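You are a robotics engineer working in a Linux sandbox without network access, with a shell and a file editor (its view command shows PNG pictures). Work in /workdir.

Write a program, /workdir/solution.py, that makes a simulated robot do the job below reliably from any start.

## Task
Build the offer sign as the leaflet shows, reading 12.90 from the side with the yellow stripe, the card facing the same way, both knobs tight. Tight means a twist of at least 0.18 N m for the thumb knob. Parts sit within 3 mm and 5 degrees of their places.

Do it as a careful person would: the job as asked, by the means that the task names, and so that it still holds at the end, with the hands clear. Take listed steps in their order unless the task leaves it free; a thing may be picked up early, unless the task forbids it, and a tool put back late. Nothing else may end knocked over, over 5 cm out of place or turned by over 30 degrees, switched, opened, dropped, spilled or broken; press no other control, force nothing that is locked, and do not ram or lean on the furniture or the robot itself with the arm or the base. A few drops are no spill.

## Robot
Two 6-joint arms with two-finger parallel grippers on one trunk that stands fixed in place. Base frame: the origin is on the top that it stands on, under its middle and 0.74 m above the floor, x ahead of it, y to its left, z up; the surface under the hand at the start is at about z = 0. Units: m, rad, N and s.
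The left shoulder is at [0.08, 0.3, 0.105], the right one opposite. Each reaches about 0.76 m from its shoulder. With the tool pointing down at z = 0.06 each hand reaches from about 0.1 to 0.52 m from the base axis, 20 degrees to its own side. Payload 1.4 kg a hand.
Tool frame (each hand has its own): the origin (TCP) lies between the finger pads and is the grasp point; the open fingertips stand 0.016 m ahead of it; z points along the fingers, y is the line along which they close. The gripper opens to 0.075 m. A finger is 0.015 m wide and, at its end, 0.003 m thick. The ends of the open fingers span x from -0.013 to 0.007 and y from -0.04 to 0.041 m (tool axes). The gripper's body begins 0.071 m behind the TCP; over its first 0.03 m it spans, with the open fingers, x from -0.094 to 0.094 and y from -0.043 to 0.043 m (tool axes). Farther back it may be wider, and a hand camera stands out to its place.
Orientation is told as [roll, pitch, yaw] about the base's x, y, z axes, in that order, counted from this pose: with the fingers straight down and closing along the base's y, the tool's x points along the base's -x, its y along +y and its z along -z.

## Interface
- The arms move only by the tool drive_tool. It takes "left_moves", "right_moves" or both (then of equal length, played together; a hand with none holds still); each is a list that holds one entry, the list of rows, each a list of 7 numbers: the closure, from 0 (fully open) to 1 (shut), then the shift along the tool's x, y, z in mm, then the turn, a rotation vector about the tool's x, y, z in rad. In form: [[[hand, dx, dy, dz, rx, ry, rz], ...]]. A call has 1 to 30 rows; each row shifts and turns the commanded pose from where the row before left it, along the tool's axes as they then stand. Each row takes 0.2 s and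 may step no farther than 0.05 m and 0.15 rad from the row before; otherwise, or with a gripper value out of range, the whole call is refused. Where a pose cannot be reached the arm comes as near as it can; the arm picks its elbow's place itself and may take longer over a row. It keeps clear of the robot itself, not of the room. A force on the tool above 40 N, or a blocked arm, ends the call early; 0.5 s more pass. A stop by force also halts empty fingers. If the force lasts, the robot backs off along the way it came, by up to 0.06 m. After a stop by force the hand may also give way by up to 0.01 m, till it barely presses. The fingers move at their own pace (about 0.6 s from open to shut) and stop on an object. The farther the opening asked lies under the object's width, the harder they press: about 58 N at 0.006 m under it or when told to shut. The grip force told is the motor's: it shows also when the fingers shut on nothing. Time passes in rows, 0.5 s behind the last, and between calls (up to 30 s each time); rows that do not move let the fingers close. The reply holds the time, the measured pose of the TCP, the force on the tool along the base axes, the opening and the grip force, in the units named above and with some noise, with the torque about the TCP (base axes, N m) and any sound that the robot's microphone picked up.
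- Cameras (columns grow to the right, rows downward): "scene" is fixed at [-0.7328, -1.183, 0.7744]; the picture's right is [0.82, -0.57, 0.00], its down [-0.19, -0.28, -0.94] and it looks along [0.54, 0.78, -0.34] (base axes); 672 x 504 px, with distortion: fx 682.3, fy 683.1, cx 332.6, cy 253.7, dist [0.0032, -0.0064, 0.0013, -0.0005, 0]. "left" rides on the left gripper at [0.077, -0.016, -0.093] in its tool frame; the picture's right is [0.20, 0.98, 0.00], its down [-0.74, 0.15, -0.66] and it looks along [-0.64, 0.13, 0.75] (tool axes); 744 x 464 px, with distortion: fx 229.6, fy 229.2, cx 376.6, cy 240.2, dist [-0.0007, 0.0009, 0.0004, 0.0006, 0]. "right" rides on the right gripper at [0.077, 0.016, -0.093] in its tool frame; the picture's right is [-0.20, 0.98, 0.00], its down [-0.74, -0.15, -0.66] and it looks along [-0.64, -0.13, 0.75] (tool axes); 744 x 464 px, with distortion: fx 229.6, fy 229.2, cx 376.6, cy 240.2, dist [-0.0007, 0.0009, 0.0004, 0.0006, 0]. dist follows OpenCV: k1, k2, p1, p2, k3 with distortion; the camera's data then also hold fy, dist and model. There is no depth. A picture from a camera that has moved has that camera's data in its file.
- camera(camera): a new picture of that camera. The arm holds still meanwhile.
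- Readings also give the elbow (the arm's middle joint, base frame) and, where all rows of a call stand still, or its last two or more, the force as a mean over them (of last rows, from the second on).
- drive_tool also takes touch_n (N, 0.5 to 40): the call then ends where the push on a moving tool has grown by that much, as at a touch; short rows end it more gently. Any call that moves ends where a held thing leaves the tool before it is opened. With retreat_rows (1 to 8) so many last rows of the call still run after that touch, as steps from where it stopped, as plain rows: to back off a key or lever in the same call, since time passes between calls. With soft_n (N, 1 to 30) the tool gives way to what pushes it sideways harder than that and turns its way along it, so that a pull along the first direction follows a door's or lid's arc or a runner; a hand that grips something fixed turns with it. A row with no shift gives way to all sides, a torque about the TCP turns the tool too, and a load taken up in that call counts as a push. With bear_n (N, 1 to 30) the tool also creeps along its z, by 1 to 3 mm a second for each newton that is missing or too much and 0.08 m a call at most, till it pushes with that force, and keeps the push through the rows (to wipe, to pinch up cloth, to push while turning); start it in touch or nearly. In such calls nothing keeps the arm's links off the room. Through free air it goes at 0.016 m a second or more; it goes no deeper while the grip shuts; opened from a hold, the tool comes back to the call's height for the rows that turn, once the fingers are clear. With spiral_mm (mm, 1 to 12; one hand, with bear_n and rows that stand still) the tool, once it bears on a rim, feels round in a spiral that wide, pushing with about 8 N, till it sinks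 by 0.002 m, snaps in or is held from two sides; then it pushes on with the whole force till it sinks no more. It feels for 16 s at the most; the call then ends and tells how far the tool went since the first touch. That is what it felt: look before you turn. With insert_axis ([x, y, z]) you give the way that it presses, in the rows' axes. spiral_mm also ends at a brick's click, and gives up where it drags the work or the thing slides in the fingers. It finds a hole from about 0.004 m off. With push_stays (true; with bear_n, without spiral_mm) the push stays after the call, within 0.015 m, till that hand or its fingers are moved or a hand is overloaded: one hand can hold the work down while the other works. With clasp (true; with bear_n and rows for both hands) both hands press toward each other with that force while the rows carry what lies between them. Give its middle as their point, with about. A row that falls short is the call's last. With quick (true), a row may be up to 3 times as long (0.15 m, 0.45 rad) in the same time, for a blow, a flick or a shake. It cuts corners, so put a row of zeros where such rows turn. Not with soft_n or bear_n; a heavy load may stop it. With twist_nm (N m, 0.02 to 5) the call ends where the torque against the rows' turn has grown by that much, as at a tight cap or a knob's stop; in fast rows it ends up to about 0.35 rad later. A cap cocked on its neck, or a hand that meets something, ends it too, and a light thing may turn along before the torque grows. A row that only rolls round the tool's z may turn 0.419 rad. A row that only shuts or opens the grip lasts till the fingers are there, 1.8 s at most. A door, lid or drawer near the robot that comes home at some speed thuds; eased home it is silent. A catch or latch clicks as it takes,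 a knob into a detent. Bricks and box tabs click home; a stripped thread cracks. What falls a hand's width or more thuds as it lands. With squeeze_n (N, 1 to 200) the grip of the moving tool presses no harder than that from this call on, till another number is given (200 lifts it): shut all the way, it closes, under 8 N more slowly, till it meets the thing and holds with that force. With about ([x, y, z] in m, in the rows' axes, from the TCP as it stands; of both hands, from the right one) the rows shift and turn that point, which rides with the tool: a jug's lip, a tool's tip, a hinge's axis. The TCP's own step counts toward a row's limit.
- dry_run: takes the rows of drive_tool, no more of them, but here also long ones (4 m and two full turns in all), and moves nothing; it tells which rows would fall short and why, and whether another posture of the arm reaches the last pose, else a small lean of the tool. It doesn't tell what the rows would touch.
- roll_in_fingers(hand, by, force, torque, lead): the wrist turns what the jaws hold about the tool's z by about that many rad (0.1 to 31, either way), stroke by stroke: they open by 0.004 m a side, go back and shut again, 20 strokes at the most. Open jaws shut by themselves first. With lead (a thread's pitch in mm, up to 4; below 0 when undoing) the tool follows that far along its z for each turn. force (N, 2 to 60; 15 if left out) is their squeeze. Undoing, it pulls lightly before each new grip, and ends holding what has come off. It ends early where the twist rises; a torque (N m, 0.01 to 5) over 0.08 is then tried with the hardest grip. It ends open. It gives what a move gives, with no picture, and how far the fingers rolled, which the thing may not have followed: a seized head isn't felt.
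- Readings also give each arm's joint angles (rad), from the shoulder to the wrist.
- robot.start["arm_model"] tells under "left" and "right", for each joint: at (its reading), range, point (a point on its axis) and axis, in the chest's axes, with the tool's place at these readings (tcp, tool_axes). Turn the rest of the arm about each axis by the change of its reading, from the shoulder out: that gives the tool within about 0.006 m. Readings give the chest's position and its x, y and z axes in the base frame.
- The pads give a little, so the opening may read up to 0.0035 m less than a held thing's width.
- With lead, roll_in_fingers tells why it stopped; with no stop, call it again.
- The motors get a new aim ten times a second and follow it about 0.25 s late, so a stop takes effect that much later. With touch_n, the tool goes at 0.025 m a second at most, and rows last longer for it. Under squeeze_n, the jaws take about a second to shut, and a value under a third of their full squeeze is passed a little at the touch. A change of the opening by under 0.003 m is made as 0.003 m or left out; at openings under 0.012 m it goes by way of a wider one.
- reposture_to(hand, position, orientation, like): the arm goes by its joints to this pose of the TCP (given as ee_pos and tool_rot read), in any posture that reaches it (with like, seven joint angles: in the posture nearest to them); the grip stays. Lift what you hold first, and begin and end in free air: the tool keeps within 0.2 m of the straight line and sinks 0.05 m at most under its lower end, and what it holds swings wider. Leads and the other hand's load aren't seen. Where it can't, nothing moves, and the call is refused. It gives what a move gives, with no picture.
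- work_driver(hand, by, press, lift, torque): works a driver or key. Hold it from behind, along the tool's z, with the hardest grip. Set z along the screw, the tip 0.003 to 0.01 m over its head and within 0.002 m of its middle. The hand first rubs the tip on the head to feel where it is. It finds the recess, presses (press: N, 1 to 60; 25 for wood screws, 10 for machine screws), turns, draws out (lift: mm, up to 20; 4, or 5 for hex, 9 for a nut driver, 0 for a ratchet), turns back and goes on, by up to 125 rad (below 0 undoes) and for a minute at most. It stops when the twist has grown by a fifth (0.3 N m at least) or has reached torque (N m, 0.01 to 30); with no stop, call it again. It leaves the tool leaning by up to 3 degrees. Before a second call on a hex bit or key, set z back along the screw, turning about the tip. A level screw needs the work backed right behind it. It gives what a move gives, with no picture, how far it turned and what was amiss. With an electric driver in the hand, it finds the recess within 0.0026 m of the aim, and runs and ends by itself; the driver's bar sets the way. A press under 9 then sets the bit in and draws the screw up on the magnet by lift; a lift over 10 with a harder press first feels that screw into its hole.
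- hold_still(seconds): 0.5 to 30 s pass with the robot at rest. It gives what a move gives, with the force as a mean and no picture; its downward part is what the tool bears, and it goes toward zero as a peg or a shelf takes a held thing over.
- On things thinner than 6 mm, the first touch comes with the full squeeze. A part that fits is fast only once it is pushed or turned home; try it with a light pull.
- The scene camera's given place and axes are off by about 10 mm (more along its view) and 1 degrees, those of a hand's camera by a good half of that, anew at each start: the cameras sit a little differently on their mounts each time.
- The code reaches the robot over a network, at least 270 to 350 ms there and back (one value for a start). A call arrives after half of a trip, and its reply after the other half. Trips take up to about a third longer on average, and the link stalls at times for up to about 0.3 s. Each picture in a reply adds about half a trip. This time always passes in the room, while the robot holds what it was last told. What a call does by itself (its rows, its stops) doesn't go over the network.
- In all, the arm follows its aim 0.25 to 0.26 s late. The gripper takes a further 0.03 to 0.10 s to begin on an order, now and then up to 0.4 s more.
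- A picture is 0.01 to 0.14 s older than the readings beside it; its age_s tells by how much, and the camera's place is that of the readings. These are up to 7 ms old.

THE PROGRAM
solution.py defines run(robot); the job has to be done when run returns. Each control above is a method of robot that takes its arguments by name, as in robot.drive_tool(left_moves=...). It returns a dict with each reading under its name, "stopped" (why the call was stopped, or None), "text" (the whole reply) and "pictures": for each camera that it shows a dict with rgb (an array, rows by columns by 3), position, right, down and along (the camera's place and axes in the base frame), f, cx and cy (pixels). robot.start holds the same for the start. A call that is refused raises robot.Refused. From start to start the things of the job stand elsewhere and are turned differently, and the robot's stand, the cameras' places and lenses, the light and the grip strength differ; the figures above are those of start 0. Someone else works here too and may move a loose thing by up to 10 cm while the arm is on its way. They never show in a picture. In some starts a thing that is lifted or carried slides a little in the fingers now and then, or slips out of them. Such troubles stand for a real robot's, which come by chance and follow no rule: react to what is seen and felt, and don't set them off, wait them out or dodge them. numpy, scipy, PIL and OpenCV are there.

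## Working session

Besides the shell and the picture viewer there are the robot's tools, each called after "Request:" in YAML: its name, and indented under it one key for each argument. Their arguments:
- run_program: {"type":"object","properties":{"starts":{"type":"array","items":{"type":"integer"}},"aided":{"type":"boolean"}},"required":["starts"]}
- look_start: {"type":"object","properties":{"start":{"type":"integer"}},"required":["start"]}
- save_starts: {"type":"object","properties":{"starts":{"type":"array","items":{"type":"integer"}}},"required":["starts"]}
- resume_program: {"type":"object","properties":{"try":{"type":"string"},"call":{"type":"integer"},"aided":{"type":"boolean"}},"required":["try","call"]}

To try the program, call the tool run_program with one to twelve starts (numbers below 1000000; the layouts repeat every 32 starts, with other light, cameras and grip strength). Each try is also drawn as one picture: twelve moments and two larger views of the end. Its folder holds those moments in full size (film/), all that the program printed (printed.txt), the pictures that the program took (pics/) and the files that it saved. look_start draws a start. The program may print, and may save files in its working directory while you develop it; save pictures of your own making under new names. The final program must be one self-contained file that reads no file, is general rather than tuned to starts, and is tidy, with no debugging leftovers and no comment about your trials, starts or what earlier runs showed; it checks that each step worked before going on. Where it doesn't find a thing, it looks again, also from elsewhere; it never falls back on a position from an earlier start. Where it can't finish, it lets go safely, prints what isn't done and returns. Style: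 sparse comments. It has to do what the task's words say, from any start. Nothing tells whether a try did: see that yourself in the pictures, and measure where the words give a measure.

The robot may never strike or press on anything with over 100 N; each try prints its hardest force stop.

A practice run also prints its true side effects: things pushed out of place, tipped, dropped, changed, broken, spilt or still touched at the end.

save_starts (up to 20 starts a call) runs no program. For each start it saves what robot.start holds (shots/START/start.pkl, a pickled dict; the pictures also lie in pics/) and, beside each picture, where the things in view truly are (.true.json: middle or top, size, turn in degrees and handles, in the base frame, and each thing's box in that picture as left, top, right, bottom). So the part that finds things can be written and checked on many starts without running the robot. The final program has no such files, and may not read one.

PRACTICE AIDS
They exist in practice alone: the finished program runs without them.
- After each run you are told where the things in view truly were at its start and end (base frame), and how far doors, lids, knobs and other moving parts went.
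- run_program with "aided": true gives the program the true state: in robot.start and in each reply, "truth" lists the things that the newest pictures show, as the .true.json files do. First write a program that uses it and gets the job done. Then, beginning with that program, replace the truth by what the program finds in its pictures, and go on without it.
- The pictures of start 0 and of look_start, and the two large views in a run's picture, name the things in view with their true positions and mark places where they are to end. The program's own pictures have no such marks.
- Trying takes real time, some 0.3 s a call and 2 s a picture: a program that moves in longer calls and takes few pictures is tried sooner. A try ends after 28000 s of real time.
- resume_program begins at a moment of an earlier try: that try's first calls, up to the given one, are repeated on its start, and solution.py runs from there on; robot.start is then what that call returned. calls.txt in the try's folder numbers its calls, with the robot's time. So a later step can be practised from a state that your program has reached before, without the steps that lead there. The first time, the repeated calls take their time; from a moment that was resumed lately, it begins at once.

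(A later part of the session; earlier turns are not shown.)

View /workdir/view/a.png

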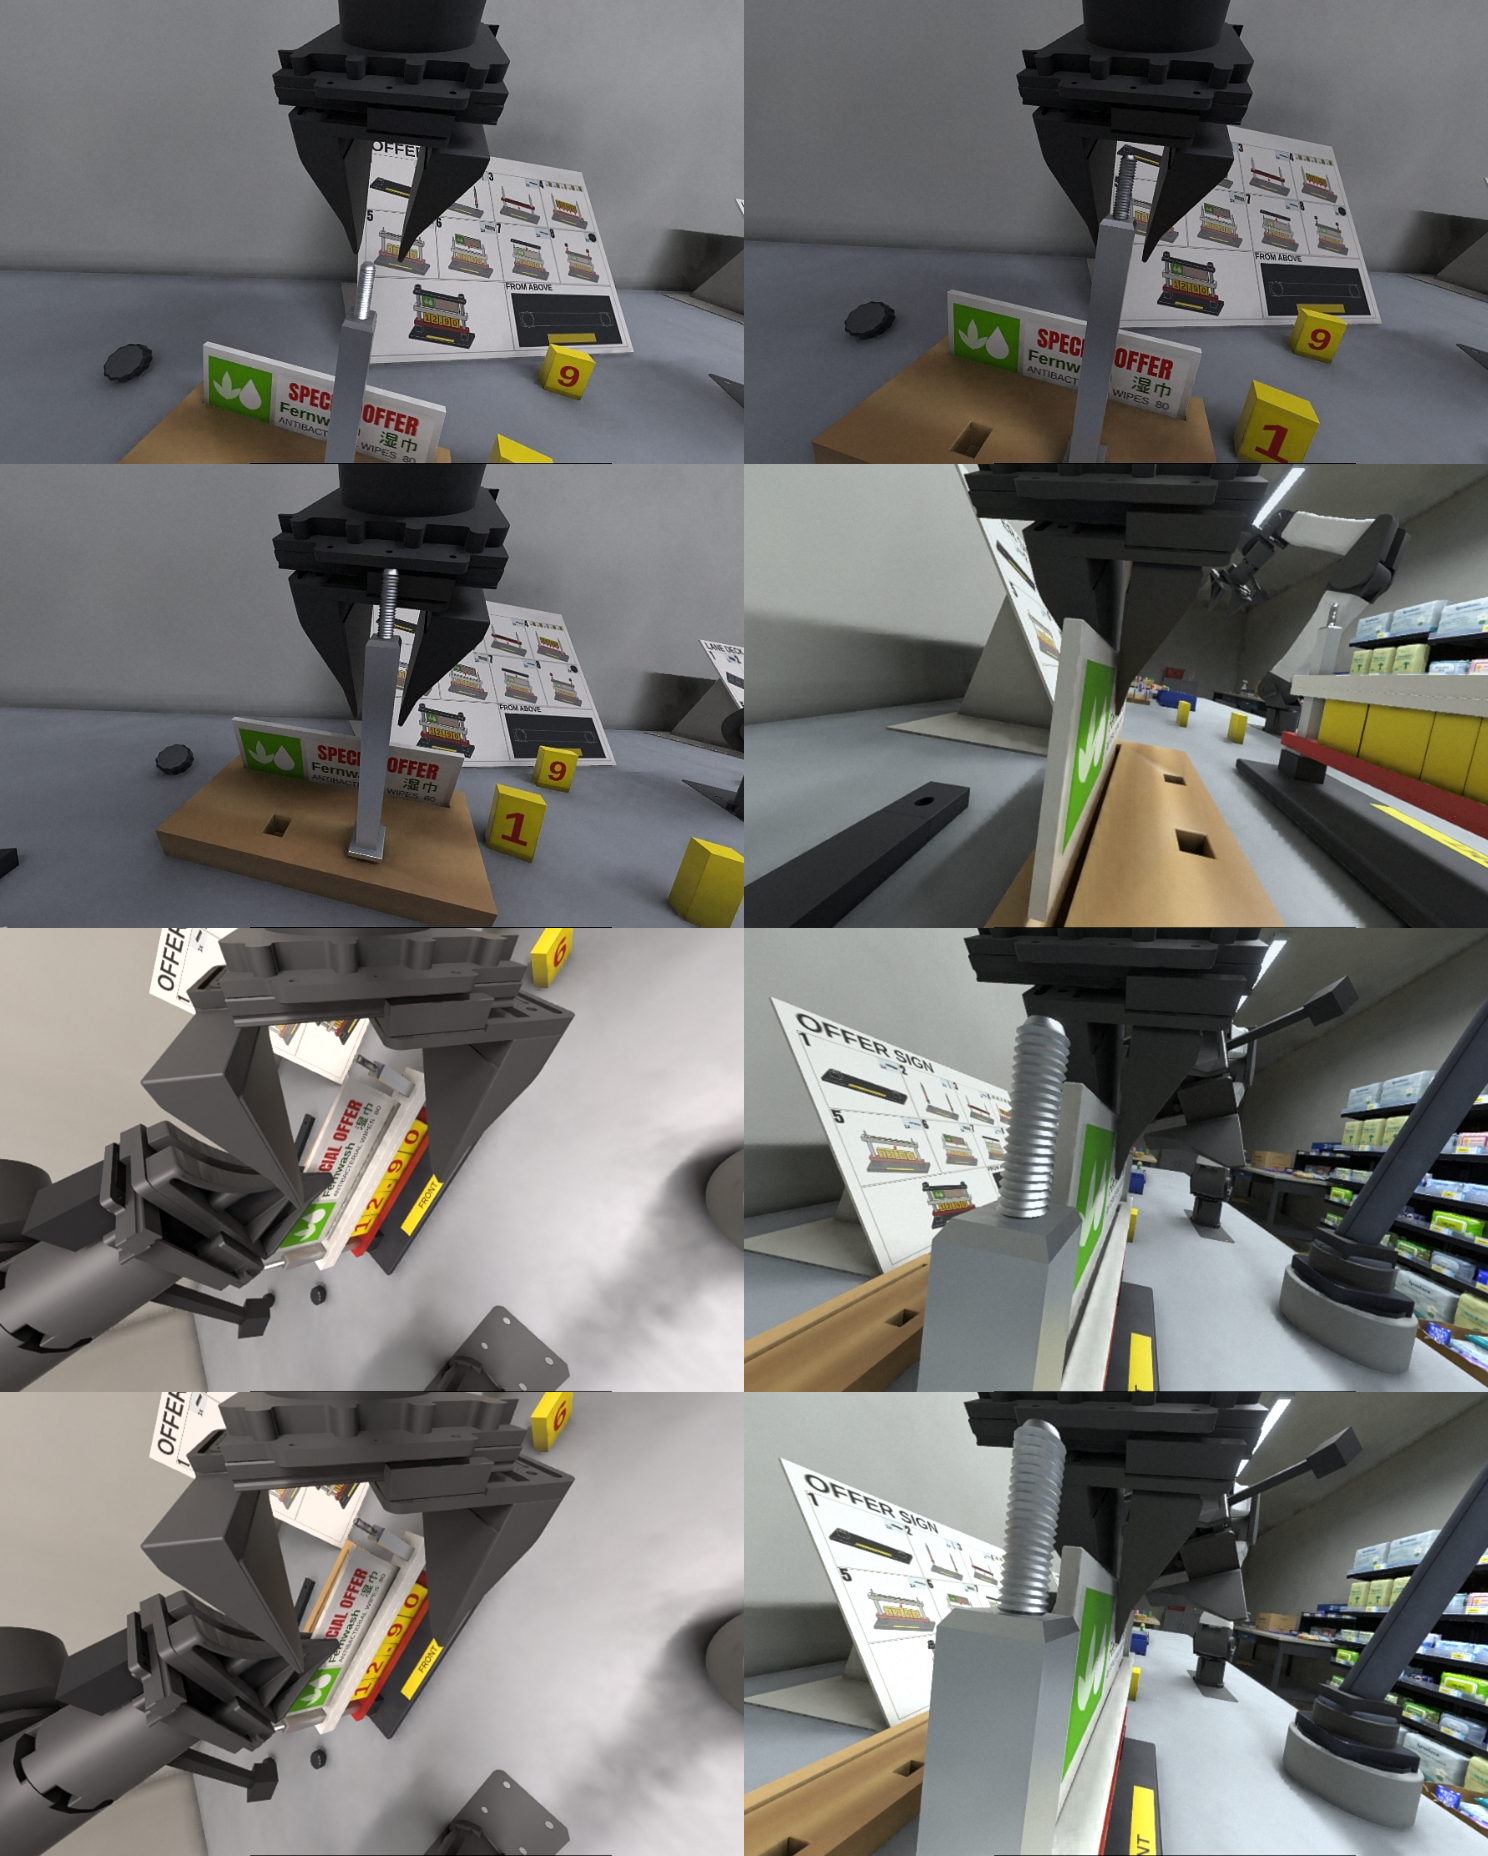

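```bash
cd /workdir && grep -h "robot's body" runs/*/printed.txt | wc -l; grep -l "robot's body" runs/*/printed.txt; cat > dev/x2.py <<'E'
from off import *
for d,c0 in (('025_start15',(122,272,275,277)),('025_start17',(738,741,743,779,782,817,856,859,904,907,910)),('025_start7',(990,993,996,998))):
    job=restore(f'/workdir/runs/{d}/s0.pkl');names=pic_names(d)
    for c in c0:
        k=min(k for k in names if k>c)
        if k-c>3: continue
        p=load_pic(job,d,names[k],0.04);arm=p.arm;q=arm.q
        ce,r=arm.balls(q,0.04);nf=2*len(FINGER)
        def gp(boxes): 
            g=np.array([norm(np.maximum(abs(apply(inv(T),ce))-h,0))-r for T,h in boxes]).min(0);return [round(1000*x.min()) for x in (g[:nf],g[nf:-LIMB_BALLS],g[-LIMB_BALLS+3:])]
        own=gaps_to_balls(ce[:-LIMB_BALLS],r[:-LIMB_BALLS],ce[-LIMB_BALLS:][:4],r[-LIMB_BALLS:][:4]).min()
        print(d,c,k,arm.name,np.round(q,2),r1(pos(arm.tool())),'sh',gp(SHOULDERS),'trunk',gp(FIXTURES[:2]),'own',round(own*1000))
E
export OMP_NUM_THREADS=1; python dev/x2.py
```

```text
37
runs/024_start1/printed.txt
runs/024_start12/printed.txt
runs/025_start15/printed.txt
runs/025_start17/printed.txt
runs/025_start7/printed.txt
025_start15 122 124 right [ 1.04 -0.33  2.36  1.19  0.48 -0.3 ] [51.9, -151.6, 87.8] sh [56, 50, 130] trunk [61, 86, 122] own 46
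025_start15 272 274 right [ 1.67 -0.81  2.72  0.42 -0.16 -0.16] [65.8, -82.5, 57.8] sh [113, 19, 58] trunk [11, 31, 42] own 98
025_start17 738 740 left [-1.09 -0.42  2.48  1.21 -0.49 -1.79] [79.2, 158.0, 44.8] sh [42, 38, 95] trunk [60, 74, 109] own 90
025_start17 779 781 left [-1.87 -0.77  2.59  1.04  0.47  0.95] [49.7, 164.3, 53.7] sh [34, 25, 83] trunk [66, 77, 54] own 88
025_start17 817 819 left [-1.1  -0.41  2.47  1.2  -0.49 -1.79] [78.1, 157.1, 44.5] sh [43, 39, 96] trunk [59, 72, 107] own 91
025_start17 856 858 left [-1.11 -0.44  2.48  1.19 -0.5  -1.71] [76.6, 156.0, 46.8] sh [43, 39, 96] trunk [58, 72, 105] own 92
025_start17 904 906 left [-1.83 -0.79  2.58  1.03  0.45  0.85] [53.7, 163.1, 59.5] sh [36, 25, 87] trunk [68, 76, 55] own 90
025_start17 907 909 left [-1.82 -0.78  2.62  0.98  0.45  0.84] [54.9, 162.0, 48.3] sh [37, 26, 80] trunk [62, 75, 53] own 87
025_start7 990 992 left [ 1.71  0.07  2.21  1.44 -0.18  0.31] [88.8, 394.0, 83.4] sh [22, 60, 159] trunk [320, 353, 261] own 25
025_start7 993 995 left [ 1.71  0.07  2.21  1.44 -0.18  0.31] [89.1, 393.8, 83.3] sh [21, 60, 159] trunk [320, 353, 261] own 24
```

```bash
cd /workdir && cat > dev/r_probe.py <<'E'
def run(robot):
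    job=Builder(robot);arm=job.arms[0];d=job.drive
    for a in job.arms: d.rise(a);job.park(a)
    job.go(arm,np.array([0,0.0,1.6,1.3,0,0]))
    pool=RNG.uniform([-2.3,-1.1,1.2,-0.5,-1,-1.95],[2.3,0.8,2.95,1.5,1,1.95],(200000,6))
    T=shifted(chain(pool)[2],arm.home)
    pool=pool[(T[:,2,3]>0.015)&(T[:,2,3]<0.16)&(T[:,2,2]<-0.3)&(T[:,0,3]>0)&(T[:,0,3]<0.2)&(T[:,1,3]>-0.05)][:3000]
    pool=pool[job.clearance(arm,pool,0.04,FIXTURES+SHOULDERS)>0.003][:700]
    out=[]
    for k,q in enumerate(pool):
        up=joint_angles(shifted(chain(q)[2],0*EZ))
        path=np.linspace(arm.aim,q,13)
        rows=np.c_[np.zeros(12),rows_through(path)].round(9)
        try: r=robot.dry_run(left_moves=[rows.tolist()]);t=r['text']
        except robot.Refused as e: t='REF '+str(e)
        out.append((path,t))
        if k<12: print(np.round(q,2),t[:500])
    pickle.dump(out,open('probe.pkl','wb'))
E
python tools/build.py dev/common.py dev/r_probe.py
```

```text
(no output)
```

Request:
run_program:
  starts: [0]
  aided: true

```text
start 0: the program ran to its end; ended at 312 s after 713 calls; force stops 0; side effects: none; picture: runs/026_start0/film.png
truly, at the start (base frame, m): tile rail middle [0.095, 0.544, 0.007], turned 16.0 degrees; card rail middle [0.18, 0.656, 0.01], turned -18.0 degrees; top rail middle [0.5, 0.671, 0.006], turned 72.0 degrees; sign post middle [0.352, 0.439, 0.091], turned -97.0 degrees; sign post middle [0.345, 0.38, 0.091], turned -97.0 degrees; offer card middle [0.392, 0.404, 0.043], turned -97.0 degrees; figure one tile middle [0.356, 0.094, 0.025], turned -168.0 degrees; figure two tile middle [0.43, -0.028, 0.025], turned 53.0 degrees; decimal point tile middle [0.352, 0.26, 0.025], turned 64.0 degrees; figure nine tile middle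 [0.163, 0.193, 0.025], turned 140.0 degrees; figure zero tile middle [0.3, 0.112, 0.025], turned -31.0 degrees; thumb knob middle [0.46, 0.388, 0.01], turned 172.0 degrees; violet price fence middle [0.38, -0.315, 0.026], turned -90.0 degrees; aloe price fence middle [0.42, -0.315, 0.026], turned -90.0 degrees; peach price fence middle [0.46, -0.315, 0.026], turned -90.0 degrees; slotted plate holder middle [0.42, -0.36, 0.008], turned -90.0 degrees
truly, at the end (base frame, m): tile rail middle [0.095, 0.544, 0.007], turned 16.0 degrees; card rail middle [0.18, 0.656, 0.01], turned -18.0 degrees; top rail middle [0.5, 0.671, 0.006], turned 72.0 degrees; sign post middle [0.352, 0.439, 0.091], turned -97.0 degrees; sign post middle [0.345, 0.38, 0.091], turned -97.0 degrees; offer card middle [0.392, 0.404, 0.043], turned -97.0 degrees; figure one tile middle [0.356, 0.094, 0.025], turned -168.0 degrees; figure two tile middle [0.43, -0.028, 0.025], turned 53.0 degrees; decimal point tile middle [0.352, 0.26, 0.025], turned 64.0 degrees; figure nine tile middle [0.163, 0.193, 0.025], turned 140.0 degrees; figure zero tile middle [0.3, 0.112, 0.025], turned -31.0 degrees; thumb knob middle [0.46, 0.388, 0.01], turned 172.0 degrees; sign base middle [0.25, 0.35, 0.018], turned -90.0 degrees; post holder middle [0.368, 0.407, 0.012], turned -97.0 degrees; figure six tile middle [0.235, 0.07, 0.025], turned -92.0 degrees; offer sign leaflet middle [0.57, 0.081, 0.133], turned -93.0 degrees
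[ 1.52 -0.56  2.23  1.35  0.04  0.05] every row is in reach
[-1.19  0.1   1.93  0.86 -0.53  0.67] every row is in reach
[-1.57 -0.52  2.76  0.57  0.83 -0.54] every row is in reach
[ 0.56 -0.41  2.68  0.47  0.34 -1.1 ] every row is in reach
[-0.88  0.02  2.26  1.16 -0.88 -0.24] every row is in reach
[ 1.88  0.06  2.46 -0.12 -0.97 -0.3 ] every row is in reach
[ 1.2  -0.42  2.33  1.23 -0.45  0.18] every row is in reach
[-1.21  0.41  1.66  1.21  0.05  0.52] every row is in reach
[-0.69 -0.33  2.44  0.57 -0.41  0.5 ] every row is in reach
[-1.04 -0.75  2.19  1.35  0.22  1.7 ] every row is in reach
[ 1.42 -0.87  2.26  1.39 -0.41 -1.77] every row is in reach
[ 1.3   0.23  2.26  1.43 -0.07  1.13] every row is in reach
```

```bash
cd /workdir && cat > dev/x2.py <<'E'
from off import *
import re,collections
out=pickle.load(open('runs/026_start0/probe.pkl','rb'))
print(collections.Counter(re.sub(r'[\d.]+','N',t)[:70] for _,t in out).most_common(8))
arm=Arm('left',0);n=0
for path,t in out:
    if 'body' in t:
        n+=1
        k=int(re.search(r'row (\d+)',t)[1]);q=path[k];P,_,T=chain(q)
        print(k,np.round(q,2),'tcp',np.round(1000*(pos(T)+arm.home)),'wrist',np.round(1000*(P[4]+arm.home)),re.findall(r'short by (\S+)',t)[:1])
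print(n)
E
export OMP_NUM_THREADS=1; python dev/x2.py
```

```text
[('every row is in reach', 622), ('left hand would fall short: row N (row N: the arm would meet the robot', 55), ('left hand would fall short: row N, N (row N: the arm would meet the ro', 18), ('left hand would fall short: row N, N, N (row N: the arm would meet the', 5)]
11 [ 1.9  -0.04  2.52  1.12 -0.78  1.4 ] tcp [157. 471.  71.] wrist [  3. 466. 147.] ['0.022']
12 [-0.13  0.13  2.38  1.44  0.16 -1.63] tcp [150. 358.  43.] wrist [252. 274. 154.] ['0.006']
12 [ 1.47 -0.62  2.6   1.18 -0.64 -1.76] tcp [136. 413.  45.] wrist [ 71. 413. 205.] ['0.014']
12 [ 0.5  -0.73  2.56  1.21 -0.5   0.93] tcp [193. 248.  93.] wrist [151. 350. 224.] ['0.004']
11 [0.76 0.08 2.29 1.33 0.31 0.57] tcp [112. 388.  50.] wrist [217. 449. 172.] ['0.015']
12 [ 0.48  0.12  2.57  1.47  0.95 -0.2 ] tcp [ 40. 448. 123.] wrist [193. 370. 134.] ['0.019']
12 [-1.17 -0.75  2.72  0.92  0.13 -1.31] tcp [173. 199.  30.] wrist [102. 201. 187.] ['0.013']
12 [-1.97 -0.65  2.65  1.07  0.76  1.43] tcp [ 90. 159.  44.] wrist [ 16. 195. 195.] ['0.004']
11 [-1.23 -0.97  2.53  1.11 -0.27 -1.3 ] tcp [106. 161.  91.] wrist [ 86. 225. 250.] ['0.009']
12 [-0.06 -0.76  2.62  1.01 -0.09 -0.88] tcp [190. 311.  44.] wrist [170. 293. 214.] ['0.011']
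12 [ 1.1  -0.61  2.64  1.07 -0.42 -1.85] tcp [149. 410.  25.] wrist [113. 405. 194.] ['0.01']
12 [ 0.87 -0.44  2.59  1.08 -0.4   0.73] tcp [191. 313.  49.] wrist [150. 406. 187.] ['0.008']
12 [ 1.08 -1.02  2.58  1.07 -0.   -1.27] tcp [ 91. 448.  89.] wrist [ 96. 367. 240.] ['0.004']
12 [ 0.74 -0.36  2.4   1.23  0.39 -0.19] tcp [ 89. 421.  78.] wrist [181. 410. 223.] ['0.021']
12 [ 1.2  -1.03  2.63  1.08  0.2   1.83] tcp [125. 446.  79.] wrist [ 86. 368. 227.] ['0.013']
12 [-0.82 -0.77  2.7   0.92 -0.15 -1.05] tcp [162. 210.  24.] wrist [134. 221. 194.] ['0.003']
12 [ 1.83 -1.02  2.74  0.94 -0.09  1.31] tcp [ 78. 455.  52.] wrist [ 39. 378. 201.] ['0.019']
10 [-1.68 -0.31  2.36  1.33  0.36  0.77] tcp [ 80. 200.  70.] wrist [ 41. 135. 225.] ['0.005']
11 [-0.51  0.17  2.51  1.2  -0.75  1.  ] tcp [ 75. 131.  63.] wrist [215. 214. 118.] ['0.016']
11 [ 1.67 -0.17  2.35  1.44  0.06  1.75] tcp [ 82. 408.  55.] wrist [ 42. 475. 208.] ['0.006']
12 [ 0.4  -0.56  2.55  1.41 -0.77  1.2 ] tcp [183. 195. 129.] wrist [161. 343. 213.] ['0.01']
12 [ 1.95  0.29  2.12  1.37 -0.14  0.66] tcp [ 55. 444.  48.] wrist [-37. 540. 157.] ['0.014']
12 [ 1.21 -0.75  2.8   0.39 -0.05 -0.57] tcp [120. 505.  31.] wrist [107. 425. 183.] ['0.016']
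12 [ 1.73 -0.52  2.43  1.22 -0.3  -0.91] tcp [ 58. 417.  66.] wrist [ 38. 439. 235.] ['0.007']
12 [-0.03 -0.06  2.52  1.34 -0.83 -1.85] tcp [138. 203.  37.] wrist [220. 295. 157.] ['0.009']
12 [ 0.66 -0.4   2.52  1.08  0.33  0.78] tcp [132. 388.  31.] wrist [181. 394. 196.] ['0.01']
12 [-0.62  0.15  2.53  1.37  0.68  1.31] tcp [130. 339.  41.] wrist [193. 204. 128.] ['0.018']
11 [-0.61 -0.15  2.59  1.1  -0.84  1.24] tcp [ 65. 112.  81.] wrist [188. 211. 150.] ['0.012']
12 [ 0.64 -0.3   2.63  1.3   0.9  -0.41] tcp [ 15. 443. 106.] wrist [161. 375. 166.] ['0.016']
10 [-1.85  0.11  2.32  1.37  0.53 -0.78] tcp [137. 166.  80.] wrist [  3.  98. 162.] ['0.014']
11 [ 0.88 -0.34  2.33  1.33 -0.66 -0.32] tcp [195. 320. 106.] wrist [167. 429. 236.] ['0.008']
11 [-0.    0.03  2.31  1.36  0.51  0.04] tcp [152. 379.  78.] wrist [267. 300. 180.] ['0.011']
12 [-1.08 -0.27  2.52  1.28  0.8   1.42] tcp [180. 264.  50.] wrist [130. 168. 184.] ['0.005']
11 [ 0.19 -0.48  2.37  1.34  0.25  1.18] tcp [168. 323.  76.] wrist [200. 327. 245.] ['0.005']
12 [-0.95 -0.47  2.49  1.35 -0.4   1.2 ] tcp [ 26. 171.  86.] wrist [136. 193. 217.] ['0.016']
12 [ 0.94 -0.07  2.58  0.96  0.83 -1.11] tcp [ 12. 490.  65.] wrist [160. 438. 136.] ['0.012']
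12 [ 1.54 -0.13  2.39  1.2  -0.13  0.84] tcp [117. 408.  43.] wrist [ 66. 489. 186.] ['0.019']
10 [ 1.48 -0.01  2.23  1.25 -0.01 -0.83] tcp [ 42. 443.  50.] wrist [ 80. 524. 197.] ['0.014']
12 [ 0.64  0.44  2.17  1.43  0.23 -0.64] tcp [108. 415.  47.] wrist [261. 451. 118.] ['0.01']
12 [-0.46 -0.35  2.79  0.72 -0.9   1.49] tcp [106. 102.  64.] wrist [179. 241. 132.] ['0.006']
11 [ 2.03 -0.15  2.64  0.83 -0.69  0.99] tcp [126. 469.  36.] wrist [-13. 447. 135.] ['0.012']
12 [ 0.64 -0.04  2.36  1.34  0.65  0.  ] tcp [ 71. 434.  89.] wrist [215. 414. 181.] ['0.025']
11 [-1.53 -0.54  2.5   1.25  0.45  1.37] tcp [ 97. 192.  53.] wrist [ 65. 172. 221.] ['0.014']
10 [ 0.76 -0.21  2.4   1.23  0.37 -0.42] tcp [ 79. 424.  68.] wrist [189. 423. 200.] ['0.023']
12 [ 0.6  -0.58  2.78  0.25  0.54 -0.16] tcp [183. 495.  38.] wrist [189. 388. 173.] ['0.013']
12 [-1.09 -0.78  2.77  0.37 -0.69 -0.56] tcp [78. 74. 68.] wrist [122. 180. 196.] ['0.012']
12 [ 0.91  0.38  2.28  1.25  0.45 -0.4 ] tcp [ 55. 437.  33.] wrist [203. 484. 108.] ['0.028']
11 [ 0.2  -0.52  2.52  1.2   0.26 -1.48] tcp [162. 407.  64.] wrist [190. 326. 213.] ['0.004']
12 [ 1.61 -0.46  2.51  1.21 -0.59 -1.49] tcp [111. 417.  47.] wrist [ 55. 439. 208.] ['0.007']
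12 [ 1.88 -0.35  2.52  1.23 -0.69 -1.64] tcp [ 96. 425.  41.] wrist [ 16. 439. 193.] ['0.007']
11 [ 0.42  0.21  2.46  1.39 -0.65  1.59] tcp [206. 216.  63.] wrist [226. 374. 128.] ['0.005']
10 [-1.85  0.01  2.29  1.41  0.73 -0.38] tcp [147. 160. 114.] wrist [  3. 103. 188.] ['0.014']
12 [-0.33 -0.49  2.49  1.35  0.35 -1.27] tcp [173. 362.  82.] wrist [181. 258. 218.] ['0.01']
12 [-0.01 -0.23  2.33  1.31 -0.42 -0.24] tcp [159. 240.  81.] wrist [242. 299. 220.] ['0.014']
12 [ 1.74  0.25  2.29  1.35 -0.49  0.08] tcp [124. 407.  61.] wrist [ 22. 521. 140.] ['0.012']
12 [-1.32  0.33  2.11  1.46 -0.    0.89] tcp [ 58. 170.  51.] wrist [125.  50. 153.] ['0.022']
12 [ 0.89 -0.71  2.57  1.15  0.05  1.58] tcp [171. 380.  53.] wrist [130. 385. 220.] ['0.01']
12 [-1.93 -0.8   2.81  0.8   0.55 -1.13] tcp [131. 142.  48.] wrist [ 25. 205. 168.] ['0.02']
12 [-1.26 -0.62  2.86  0.01 -0.15 -0.2 ] tcp [123.  51.  33.] wrist [108. 154. 170.] ['0.014']
12 [ 1.52 -0.05  2.43  1.47 -0.36  1.32] tcp [162. 367.  78.] wrist [ 68. 472. 177.] ['0.005']
12 [ 0.83 -0.59  2.43  1.27  0.29 -0.3 ] tcp [ 78. 409.  87.] wrist [147. 394. 244.] ['0.021']
12 [-0.64 -0.15  2.57  1.39 -0.9   0.08] tcp [ 16. 167. 112.] wrist [173. 216. 164.] ['0.026']
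11 [1.59 0.08 2.2  1.41 0.3  1.55] tcp [ 50. 436.  45.] wrist [ 55. 528. 191.] ['0.032']
11 [ 1.02  0.09  2.29  1.26 -0.02 -0.84] tcp [ 95. 413.  35.] wrist [175. 488. 167.] ['0.011']
12 [ 1.19 -0.14  2.34  1.3  -0.05  0.56] tcp [127. 380.  61.] wrist [131. 477. 203.] ['0.018']
12 [ 0.04 -0.5   2.59  1.19 -0.63  0.17] tcp [128. 199.  72.] wrist [186. 304. 195.] ['0.019']
12 [-0.37  0.01  2.42  1.37  0.97 -0.01] tcp [195. 395. 117.] wrist [231. 233. 165.] ['0.011']
12 [ 2.19 -0.16  2.27  1.41 -0.86 -0.65] tcp [ 84. 455. 117.] wrist [-51. 457. 224.] ['0.005']
12 [-0.97 -0.3   2.64  0.33 -0.78 -0.26] tcp [90. 64. 32.] wrist [169. 141. 163.] ['0.021']
12 [ 2.17 -0.41  2.45  1.33 -0.17  1.55] tcp [ 60. 430.  66.] wrist [-21. 420. 218.] ['0.009']
11 [-0.34  0.08  2.57  1.05 -0.76  0.32] tcp [ 91. 157.  46.] wrist [221. 243. 119.] ['0.019']
12 [ 1.89 -0.8   2.81  0.69 -0.57  1.44] tcp [132. 486.  65.] wrist [ 26. 404. 173.] ['0.009']
11 [ 0.35 -0.8   2.55  1.12 -0.5  -1.26] tcp [200. 305.  68.] wrist [156. 335. 232.] ['0.005']
12 [-0.62 -0.86  2.67  0.99 -0.41  0.93] tcp [ 99. 151.  70.] wrist [138. 244. 209.] ['0.006']
12 [-1.13 -0.51  2.6   0.88 -0.14 -0.94] tcp [136. 169.  22.] wrist [123. 167. 194.] ['0.009']
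12 [-0.75  0.03  2.34  1.46  0.7   0.01] tcp [191. 324. 108.] wrist [202. 168. 179.] ['0.009']
11 [-1.76 -0.27  2.54  1.09  0.48 -0.61] tcp [140. 187.  51.] wrist [ 30. 143. 176.] ['0.01']
12 [-0.38 -0.68  2.47  1.28 -0.97 -1.35] tcp [123. 153. 113.] wrist [164. 259. 243.] ['0.009']
78
```

```bash
cd /workdir && cat > dev/x2.py <<'E'
from off import *
import re,collections
from scipy.optimize import minimize
out=pickle.load(open('runs/026_start0/probe.pkl','rb'))
arm=Arm('left',0);arm.cal[:]=0;Q=[];L=[]
for path,t in out:
    k=int(re.search(r'row (\d+)',t)[1]) if 'body' in t else 13
    for i in range(8,min(k+1,13)): Q.append(path[i]);L.append(i==k)
Q=np.array(Q);L=np.array(L);T=shifted(chain(Q)[2],arm.home)
ce,r=arm.balls(Q,0.075);nf=2*len(FINGER)
def seg(p,z0,z1,c=(0.06,0.3)): return norm(p-np.stack(np.broadcast_arrays(c[0],c[1],np.clip(p[...,2],z0,z1)),-1))
def rep(name,f):
    print(name,'pos max',np.round(np.sort(f[L])[-6:],3),'neg below it',(f[~L]<np.sort(f[L])[-2]).sum(),'neg min',np.round(np.sort(f[~L])[:3],3))
for z1 in (.06,.105,.15):
    d=seg(ce,0,z1)-r
    rep('fingers %.2f'%z1,d[:,:nf].min(1));rep('palm',d[:,nf:-LIMB_BALLS].min(1));rep('all hand',d[:,:-LIMB_BALLS].min(1))
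ce,r=arm.balls(Q,0.04)
rep('cur',gaps_to_boxes(ce[:,:-LIMB_BALLS],r[:-LIMB_BALLS],SHOULDERS+FIXTURES).min(1))
for z in (0,-.03,-.06,-.09,-.12):
  for x in (0,-.04,-.08): rep('pt %.2f %.2f'%(x,z),seg(apply(T,[x,0,z]),0,.105))
E
export OMP_NUM_THREADS=1; python dev/x2.py
```

```text
fingers 0.06 pos max [0.147 0.148 0.16  0.183 0.191 0.2  ] neg below it 1685 neg min [0.053 0.067 0.069]
palm pos max [0.148 0.148 0.152 0.153 0.164 0.165] neg below it 1226 neg min [0.067 0.069 0.07 ]
all hand pos max [0.105 0.107 0.107 0.117 0.121 0.122] neg below it 506 neg min [0.053 0.067 0.067]
fingers 0.10 pos max [0.141 0.148 0.154 0.183 0.188 0.2  ] neg below it 1826 neg min [0.053 0.062 0.062]
palm pos max [0.128 0.135 0.14  0.141 0.152 0.155] neg below it 1555 neg min [0.063 0.063 0.063]
all hand pos max [0.102 0.102 0.104 0.104 0.105 0.106] neg below it 512 neg min [0.053 0.062 0.062]
fingers 0.15 pos max [0.141 0.148 0.154 0.183 0.188 0.2  ] neg below it 1906 neg min [0.041 0.043 0.049]
palm pos max [0.121 0.122 0.138 0.141 0.151 0.155] neg below it 1826 neg min [0.04  0.044 0.046]
all hand pos max [0.102 0.102 0.103 0.104 0.104 0.105] neg below it 852 neg min [0.04  0.041 0.043]
cur pos max [0.035 0.035 0.035 0.035 0.035 0.035] neg below it 553 neg min [-0.003 -0.002 -0.002]
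pt 0.00 0.00 pos max [0.204 0.214 0.227 0.23  0.238 0.257] neg below it 1754 neg min [0.085 0.089 0.09 ]
pt -0.04 0.00 pos max [0.195 0.239 0.247 0.259 0.269 0.281] neg below it 1908 neg min [0.101 0.102 0.109]
pt -0.08 0.00 pos max [0.233 0.265 0.269 0.288 0.301 0.305] neg below it 1994 neg min [0.098 0.1   0.103]
pt 0.00 -0.03 pos max [0.188 0.195 0.205 0.209 0.22  0.234] neg below it 1616 neg min [0.086 0.101 0.102]
pt -0.04 -0.03 pos max [0.19  0.219 0.225 0.238 0.252 0.258] neg below it 1787 neg min [0.12  0.12  0.121]
pt -0.08 -0.03 pos max [0.229 0.246 0.249 0.268 0.282 0.284] neg below it 1838 neg min [0.113 0.114 0.115]
pt 0.00 -0.06 pos max [0.176 0.183 0.183 0.189 0.204 0.211] neg below it 1357 neg min [0.095 0.102 0.107]
pt -0.04 -0.06 pos max [0.195 0.2   0.204 0.218 0.234 0.236] neg below it 1554 neg min [0.129 0.129 0.131]
pt -0.08 -0.06 pos max [0.227 0.229 0.23  0.25  0.26  0.268] neg below it 1523 neg min [0.102 0.117 0.122]
pt 0.00 -0.09 pos max [0.181 0.183 0.187 0.188 0.19  0.193] neg below it 972 neg min [0.096 0.101 0.106]
pt -0.04 -0.09 pos max [0.198 0.2   0.205 0.211 0.212 0.22 ] neg below it 1007 neg min [0.12  0.121 0.123]
pt -0.08 -0.09 pos max [0.225 0.232 0.233 0.236 0.239 0.254] neg below it 1062 neg min [0.098 0.118 0.119]
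pt 0.00 -0.12 pos max [0.187 0.193 0.202 0.202 0.212 0.213] neg below it 1425 neg min [0.093 0.096 0.106]
pt -0.04 -0.12 pos max [0.208 0.209 0.212 0.215 0.226 0.23 ] neg below it 1206 neg min [0.116 0.116 0.12 ]
pt -0.08 -0.12 pos max [0.231 0.237 0.239 0.244 0.245 0.254] neg below it 1098 neg min [0.101 0.115 0.121]
```

```bash
cd /workdir && cat >> dev/x2.py <<'E'
print('----')
def model(p,K):
    S=p[:4*K].reshape(K,4);pts=apply(T,S[:,:3])
    d=seg(pts,0,p[-1],(p[-3],p[-2]))-S[:,3]
    return d.min(1)
def loss(p,K):
    d=model(p,K)/0.003;return (np.logaddexp(0,d[L]).sum()*3+np.logaddexp(0,-d[~L]).sum())
for K in (2,3,4):
    best=None
    for t in range(8):
        p=np.r_[np.c_[RNG.uniform([-.09,-.03,-.15],[.09,.03,0],(K,3)),np.full(K,.11)].ravel(),.06,.3,.1]
        o=minimize(loss,p,args=(K,),method='L-BFGS-B')
        if best is None or o.fun<best.fun: best=o
    d=model(best.x,K);print(K,round(best.fun,1),np.round(best.x[:4*K].reshape(K,4),3),best.x[-3:],'miss',(d[L]>0).sum(),d[L].max(),'false',(d[~L]<0).sum())
E
export OMP_NUM_THREADS=1; python dev/x2.py | sed -n '/----/,$p'
```

```text
----
2 431.7 [[ 0.075 -0.028 -0.12   0.124]
 [-0.028 -0.001 -0.052  0.182]] [0.0333 0.3001 0.0277] miss 22 0.031538331659219154 false 61
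3 391.1 [[ 0.073 -0.026 -0.121  0.125]
 [-0.019 -0.004 -0.043  0.172]
 [-0.075  0.033 -0.067  0.138]] [0.0329 0.2995 0.033 ] miss 18 0.030977706171172098 false 62
4 351.8 [[ 0.02   0.037 -0.004  0.114]
 [-0.013 -0.037 -0.029  0.142]
 [ 0.084 -0.03  -0.119  0.116]
 [-0.047  0.019 -0.067  0.161]] [0.0387 0.2986 0.026 ] miss 19 0.03529468074180504 false 61
```

```bash
cd /workdir && cat > dev/x3.py <<'E'
exec(open('/workdir/dev/x2.py').read().split("def rep")[0])
B=np.array([0.035,.3,.03])
a=norm(apply(T,[-.028,0,-.052])-B);b=norm(apply(T,[.075,-.028,-.12])-B)
ce,r=arm.balls(Q,0.04);tr=gaps_to_boxes(ce[:,:-LIMB_BALLS],r[:-LIMB_BALLS],FIXTURES[:2]).min(1)
for ra in (.185,.19,.195,.2,.205,.21):
  for rb in (.125,.135,.145):
    bad=(a<ra)|(b<rb);print(ra,rb,'miss',(~bad&L).sum(),'false',(bad&~L).sum(),'of',(~L).sum())
m=L&(a>.2)&(b>.135)
print(np.c_[a[m],b[m],tr[m],pos(T)[m],Q[m]].round(3))
E
export OMP_NUM_THREADS=1; python dev/x3.py
```

```text
0.185 0.125 miss 14 false 98 of 3394
0.185 0.135 miss 13 false 110 of 3394
0.185 0.145 miss 13 false 128 of 3394
0.19 0.125 miss 7 false 128 of 3394
0.19 0.135 miss 6 false 140 of 3394
0.19 0.145 miss 6 false 158 of 3394
0.195 0.125 miss 5 false 174 of 3394
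0.195 0.135 miss 4 false 185 of 3394
0.195 0.145 miss 4 false 203 of 3394
0.2 0.125 miss 5 false 231 of 3394
0.2 0.135 miss 4 false 241 of 3394
0.2 0.145 miss 4 false 259 of 3394
0.205 0.125 miss 4 false 284 of 3394
0.205 0.135 miss 3 false 294 of 3394
0.205 0.145 miss 3 false 310 of 3394
0.21 0.125 miss 1 false 355 of 3394
0.21 0.135 miss 1 false 365 of 3394
0.21 0.145 miss 1 false 381 of 3394
[[ 0.21   0.197  0.035  0.195  0.32   0.106  0.879 -0.337  2.328  1.328 -0.661 -0.319]
 [ 0.202  0.231  0.017  0.147  0.16   0.114 -1.853  0.009  2.291  1.408  0.728 -0.378]
 [ 0.208  0.191  0.035  0.195  0.395  0.117 -0.373  0.007  2.418  1.368  0.973 -0.009]
 [ 0.209  0.18   0.035  0.084  0.455  0.117  2.187 -0.162  2.266  1.411 -0.861 -0.649]]
```

```bash
cd /workdir && grep -n -i "refus" runs/025_start1/calls.txt runs/025_start1/log.txt | head; grep -l REFUSED runs/*/printed.txt; awk '$1>=236 && $1<=275' runs/025_start1/log.txt | cut -c1-150; grep -n "stopped" runs/02*/log.txt | head; cat dev/plans.py dev/lay.py
```

```text
runs/007_start30/printed.txt
runs/007_start6/printed.txt
runs/025_start1/printed.txt
 239 gap 0.0234
 241 lifted 0.8495 tile rail bel [-228.1, 238.3, 21.1] tilt [5.1, 37.1] yaw -4.5 err [-2.1, 2.3, -0.9] 0.5 t2
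 243 watch 2.912
 249 both [0.    0.828] tile rail bel [0.7, -2.6, 218.7] tilt [2.9, 17.1] yaw -0.2 err [0.7, 1.4, -1.3] -0.2 t1
 252 both [0.    0.828] tile rail bel [1.5, -0.0, 193.6] tilt [8.1, 10.0] yaw -0.4 err [-0.5, 1.0, -1.4] -0.4 t1
 260 both [0.     0.8617] tile rail bel [0.3, 0.3, 196.7] tilt [-0.1, 0.2] yaw -0.1 err [-0.7, 1.3, -1.3] -0.1 t1
 261 down 0.137 -0.0029 tile rail bel [0.9, -0.9, 181.1] tilt [6.9, 2.4] yaw -0.3 err [-0.1, 0.1, -0.9] -0.3 t1
 262 down 0.115 -0.0008 tile rail bel [-0.0, 0.8, 161.2] tilt [1.9, 0.7] yaw 0.1 err [-1.0, 0.8, -0.8] 0.1 t1
 263 down 0.090 0.0007 tile rail bel [0.5, 0.5, 137.7] tilt [4.9, 0.7] yaw 0.0 err [-0.5, 0.5, -1.3] 0.0 t1
 264 down 0.065 0.0004 tile rail bel [-0.7, 1.1, 112.4] tilt [1.9, -0.9] yaw 0.2 err [-0.7, 1.1, -0.6] 0.2 t1
 265 down 0.040 0.0044 tile rail bel [0.3, -0.3, 91.4] tilt [-5.1, -3.3] yaw -0.2 err [-0.7, -0.3, -1.6] -0.2 t0
 266  wiggled 0.0024 tile rail bel [-1.1, 0.5, 89.4] tilt [-8.3, -0.9] yaw 0.3 err [-1.1, 0.5, -1.6] -0.7 t0
 267 down 0.035 0.0037 tile rail bel [-0.2, -0.5, 85.7] tilt [-5.6, -2.2] yaw 0.0 err [-0.2, -0.5, -1.3] -1.0 t0
 268  wiggled -0.0013 tile rail bel [0.1, -0.4, 80.7] tilt [1.9, -6.2] yaw 0.2 err [0.1, -0.4, -2.3] -0.8 t1
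 272 both [0.  0.8] tile rail bel [-0.7, 0.7, 47.0] tilt [0.1, 0.0] yaw -0.1 err [-0.7, 0.7, 0.0] -0.1 t0
 272 plan [ 0.1079 -1.      1.      0.    ] tile . bel [180.9, -10.8, 25.2] tilt [-3.2, -3.6] yaw -29.8 err [0.9, 0.2, 0.2] 0.2 t0
from lay import *
def desc(p):
    if p is None: return 'NONE'
    t=p.seat.poses()[-1]@p.grasp;z=t[:3,2];tilt=np.degrees(np.arccos(-z[2]))*np.sign(t[2,0]+1e-9)
    tip=apply(p.grasp,TIP)*1000
    return '%s%.1f w%d t%d (%d,%d)'%(p.arm.name[0],p.cost,p.width*1000,tilt,tip[0],tip[2])+(' d%d'%(1000*p.seat.path[-1][2]) if p.seat.path[-1][2] else '')
def fake_rake(j,thing):
    st=j.best_stroke(thing)
    if not st: return 'NONE'
    c,a,ps,pu=st;d=pos(ps[3])-pos(ps[1])
    for e in (thing,*pu): e.T=shifted(e.T,.9*d)
    return 'RAKE %s c%.1f p%d len%d push%d'%(a.name[0],c,np.degrees(np.arccos(-ps[0,2,2])),1000*norm(d),len(pu))
for s,th in layouts().items():
    if len(sys.argv)>1 and s not in sys.argv[1:]: continue
    j=job_for(th,Builder);out=[];t0=time.time();b=j.base
    for t in (*j.rails,*j.knobs):
        for _ in range(4):
            if t.T is None or j.in_reach_later(t): break
            p=j.plan(t,knob_seats(b,.1) if t in j.knobs else rail_seats(b,t.shape,[0]),by_table=True)
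            if p: t.T=p.seat.poses()[-1]
            r=desc(p) if p else fake_rake(j,t);print('  early',t.name,r)
            if r=='NONE': break
    steps=[(j.posts[0],post_seats(b,-.1)),(j.posts[1],post_seats(b,.1)),(j.rails[0],rail_seats(b,TILE_RAIL,[0,.01,.02,.035,.06]))]
    steps+=[(j.tile[m],tile_seats(j.rails[0],m)) for m in '.2910']
    steps+=[(j.rails[1],rail_seats(b,CARD_RAIL,[0,.015])),(j.card,card_seats(j.rails[1])),(j.rails[2],rail_seats(b,TOP_RAIL,[0]))]
    steps+=[(k,knob_seats(b,x)) for k,x in zip(j.knobs,(-.1,.1))]
    for thing,S in steps:
        o=[]
        for _ in range(4):
            p=j.plan(thing,S);o.append(desc(p))
            if p is None:
                o[-1]=fake_rake(j,thing)
                if o[-1]=='NONE': break
                continue
            if p.seat.final: break
            thing.T=p.seat.poses()[-1]
        out.append(' > '.join(o));thing.T=S[0].bearer.T@S[0].local;j.built.add(thing)
    print(s,'%.0fs'%(time.time()-t0),' | '.join(n+':'+o for n,o in zip('P P TR . 2 9 1 0 CR C TOP K K'.split(),out)),flush=True)
# offline layouts from the truth
from off import *
import re,json,os
SH={'base':BASE,'holder':HOLDER,'card':CARD,'post':POST,'knob':KNOB,'tile rail':TILE_RAIL,'card rail':CARD_RAIL,'top rail':TOP_RAIL}
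MARK=dict(one='1',two='2',nine='9',zero='0',three='3',six='6',point='.')
class Fake:
    Refused=Exception
    start=pickle.load(open('/workdir/shots/1/start.pkl','rb'))
    def hold_still(self,**k): return self.start
    def camera(self,**k): return self.start
def layouts():
    return json.load(open('/workdir/data/layouts.json'))
def job_for(truth,cls):
    j=cls(Fake());j.unseen=[];j.tile={};used=set()
    for a in j.arms: a.q=a.goal=a.aim=mirrored(a,PARK)
    for t in truth:
        n=tname(t['name']);c=[x for x in j.things if x.name==n and x not in used]
        if not c: continue
        x=c[0];used.add(x);T=tpose(t)
        if n=='leaflet': T=T@frame((0,-0.0295,0),LEAFLET_LEAN)
        if n=='tile': m=MARK[t['name'].split()[1]];x.shape=TILES[m];j.tile[m]=x
        j.put(x,T)
    return j
```

```bash
cd /workdir && cat > /tmp/e.py <<'E'
import sys;sys.path.insert(0,'/workdir/tools')
from ed import *
# palm
rep('b_','''                  grid([-0.044], [0], [-0.105''','''                  grid([-0.022, -0.011, 0], [-0.018, -0.006, 0.006, 0.018], [-0.07], [0.008]),
                  grid([-0.044], [0], [-0.105''')
# belief
sub('e_','class Thing:','    def pose','''class Thing:
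    """A part with its pose: in the tool's frame while an arm holds it, else in the room's."""

    def __init__(self, name, shape, slots):
        self.name, self.shape, self.slots = name, shape, slots
        self.T, self.arm = None, None

''')
rep('e_','thing.T, thing.arm, thing.slack = T, arm, None','thing.T, thing.arm = T, arm')
rep('e_','''    def put(self''','''    def snapshot(self):
        return self.cov.copy(), [arm.cal.copy() for arm in self.arms], [thing.T for thing in self.things]

    def restore(self, snapshot):
        self.cov, cals, poses = copy.deepcopy(snapshot)
        for arm, cal in zip(self.arms, cals):
            arm.cal = cal
        for thing, T in zip(self.things, poses):
            thing.T = T

    def put(self''')
sub('g_','        if thing.slack is not None and support','    def learn_lens','''        if support >= need:
            self.correct(J, fit.information, fit.pull)
        return support

    def take_in(self, picture, things=None, skip=()):
        self.wander(picture.arm, picture.q)
        return {thing: self.track(picture, thing) for thing in things or self.known() if thing not in skip}

    def locate(self, thing, pictures, slack):
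        """Measure a thing that may have jumped within slack. Gives the shares of the pictures that show it.

        A jump counts only if it explains all pictures together clearly better.
        """
        def score(shares):
            return np.mean([0.5 if share is None else share for share in shares])

        before = self.snapshot()
        shares = [self.track(picture, thing) for picture in pictures]
        best = score(shares) + 0.15, shares, self.snapshot()
        for order in itertools.permutations(pictures) if min(score([share]) for share in shares) < 0.7 else ():
            self.restore(before)
            self.loosen(thing, slack)
            for picture in order:
                self.track(picture, thing, need=0.62)
            shares = [fit and fit.support for fit in (self.fit(picture, thing, SNUG) for picture in pictures)]
            if score(shares) > max(best[0], 0.58):
                best = score(shares), shares, self.snapshot()
        self.restore(best[2])
        return [share for share in best[1] if share is not None]

''')
rep('e_','STANDING = ','SNUG = np.diag([0.3, 0.3, 0.3, 3, 3, 3]) ** 2 * 1e-6\nSTANDING = ')
# body rule
rep('h_','''        other = self.other(arm)
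        balls, sizes = other.balls(mirrored''','''        bulk = apply(arm.tool(q), HAND_BULK[:, :3] * [1, arm.side, 1])
        gaps = np.minimum(gaps, gaps_to_balls(bulk, HAND_BULK[:, 3], ARM_FEET[:, :3], ARM_FEET[:, 3]).min(1))
        other = self.other(arm)
        balls, sizes = other.balls(mirrored''')
rep('h_','LEVERS = ','''# The robot keeps these balls apart by itself.
HAND_BULK = np.array([[-0.028, 0, -0.052, 0.09], [0.075, -0.028, -0.12, 0.03]])
ARM_FEET = grid([0.035], [0.3, -0.3], [0.03], [0.1])
LEVERS = ''')
# send
sub('i_','        for part in np.array_split(path[1:]','    def follow','''        path, later = np.array(path[:31]), path[31:]
        rows = np.c_[np.full(len(path) - 1, arm.closure), rows_through(path)].round(9)
        self.command(arm, moves=[rows.tolist()], **options)
        arm.aim = path[-1]
        if "out of reach" in self.reply["text"]:
            self.anchor(arm, arm.q)
        if later:
            self.send(arm, later, 0, **options)

    def command(self, arm, moves, **options):
        try:
            stopped = self.take(self.robot.drive_tool(**{arm.name + "_moves": moves}, **options))["stopped"]
        except self.robot.Refused as refusal:
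            stopped = refusal
        if stopped or arm.has_lost():
            self.anchor(arm, arm.q)
            raise Astray(arm.held) if arm.has_lost() else Trouble(f"the {arm.name} arm stopped: {stopped}")

''')
# handler
sub('m_','        for thing in loose:\n            thing.slack = thing.scatter(ON_TABLE)','    def approach','''        picture = self.snap(arm)
        self.take_in(picture, skip=loose)
        shares = {thing: self.locate(thing, [picture], thing.scatter(ON_TABLE)) for thing in loose}
        note("check", [min(shares[thing], default=-1) for thing in sorted(loose, key=lambda t: t is not target)], target)
        for thing in loose:
            if min(shares[thing], default=1) < (0.35 if thing is target else 0.2) and thing not in self.trusted:
                raise Astray(thing)

''')
rep('m_','arm.held, arm.held_gap, thing.slack = thing, arm.gap, thing.scatter(SLIDING, TIP)','arm.held, arm.held_gap = thing, arm.gap')
sub('m_','    def look_with_both','    def align','''    def look_with_both(self, arm, thing):
        """Measure a thing that is held, or has just been let go, with both cameras. Gives the shares that they find."""
        keep(self, arm, thing)
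        pictures = [self.snap(each) for each in (self.other(arm), arm)]
        for picture in pictures:
            self.take_in(picture, skip=[thing])
        if thing.arm:
            self.loosen(thing, thing.scatter(IN_HAND / 2, TIP))
        shares = self.locate(thing, pictures, thing.scatter(SLIDING, TIP) if thing.arm else thing.scatter(UNSEATED))
        note("both", shares, thing)
        return shares

''')
sub('m_','        thing.slack = thing.scatter(UNSEATED)','    def set_down','''        shares = self.look_with_both(arm, thing) or [0]
        if max(shares) < 0.72 and np.mean(shares) < 0.55:
            raise Astray(thing)

''')
rep('m_','''        note("over", self.look(arm)[thing], thing)
''','''        self.watch(arm, seat)
        self.look_with_both(arm, thing)
''')
rep('k_','boxes).min(1) > 0.008','boxes).min(1) > 0.01')
E
python /tmp/e.py && cat >> dev/common.py <<'E'
def keep(job,arm,thing):
    """state before a look with both cameras, for offline tests"""
    if JOB[0] is None or not hasattr(job.drive.robot,'n'): return
    j=copy.copy(job);j.pools={};j.pictures=[];j.windows={};j.call=job.drive.robot.n;j.truth=list(job.drive.robot.truth.values());j.focus=arm,thing
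    with open('looks.pkl','ab') as f: Pk(f).dump(j)
E
python - <<'E'
import sys;sys.path.insert(0,'/workdir/tools')
from ed import *
rep('/workdir/dev/common.py',"TILT[0])\n    say(s)","TILT[0])\n        if T is not None and thing.arm: s+=' hand %s'%r1(apply(inv(thing.arm.tool()),pos(T)))\n    if what=='both': LOOKS.append((job.drive.robot.n,truth_of(job,thing),TILT[0]));pickle.dump(LOOKS,open('truths.pkl','wb'))\n    say(s)")
rep('/workdir/dev/common.py',"JOB=[None];","LOOKS=[];JOB=[None];")
E
grep -n "slack" src/*.py
```

```text
src/g_sight.py:64:    def locate(self, thing, pictures, slack):
src/g_sight.py:65:        """Measure a thing that may have jumped within slack. Gives the shares of the pictures that show it.
src/g_sight.py:77:            self.loosen(thing, slack)
src/k_grasp.py:96:            slack = np.minimum(np.minimum(q - LOW, HIGH - q).min(1), (q[:, 2] - ELBOW_BEND - 0.15) / 2)
src/k_grasp.py:98:            cost = 1.5 * ramp(room, 0.02, TIGHTEST) ** 2 + ramp(slack, 0.25, 0.04) ** 2 + 0.6 * far
```

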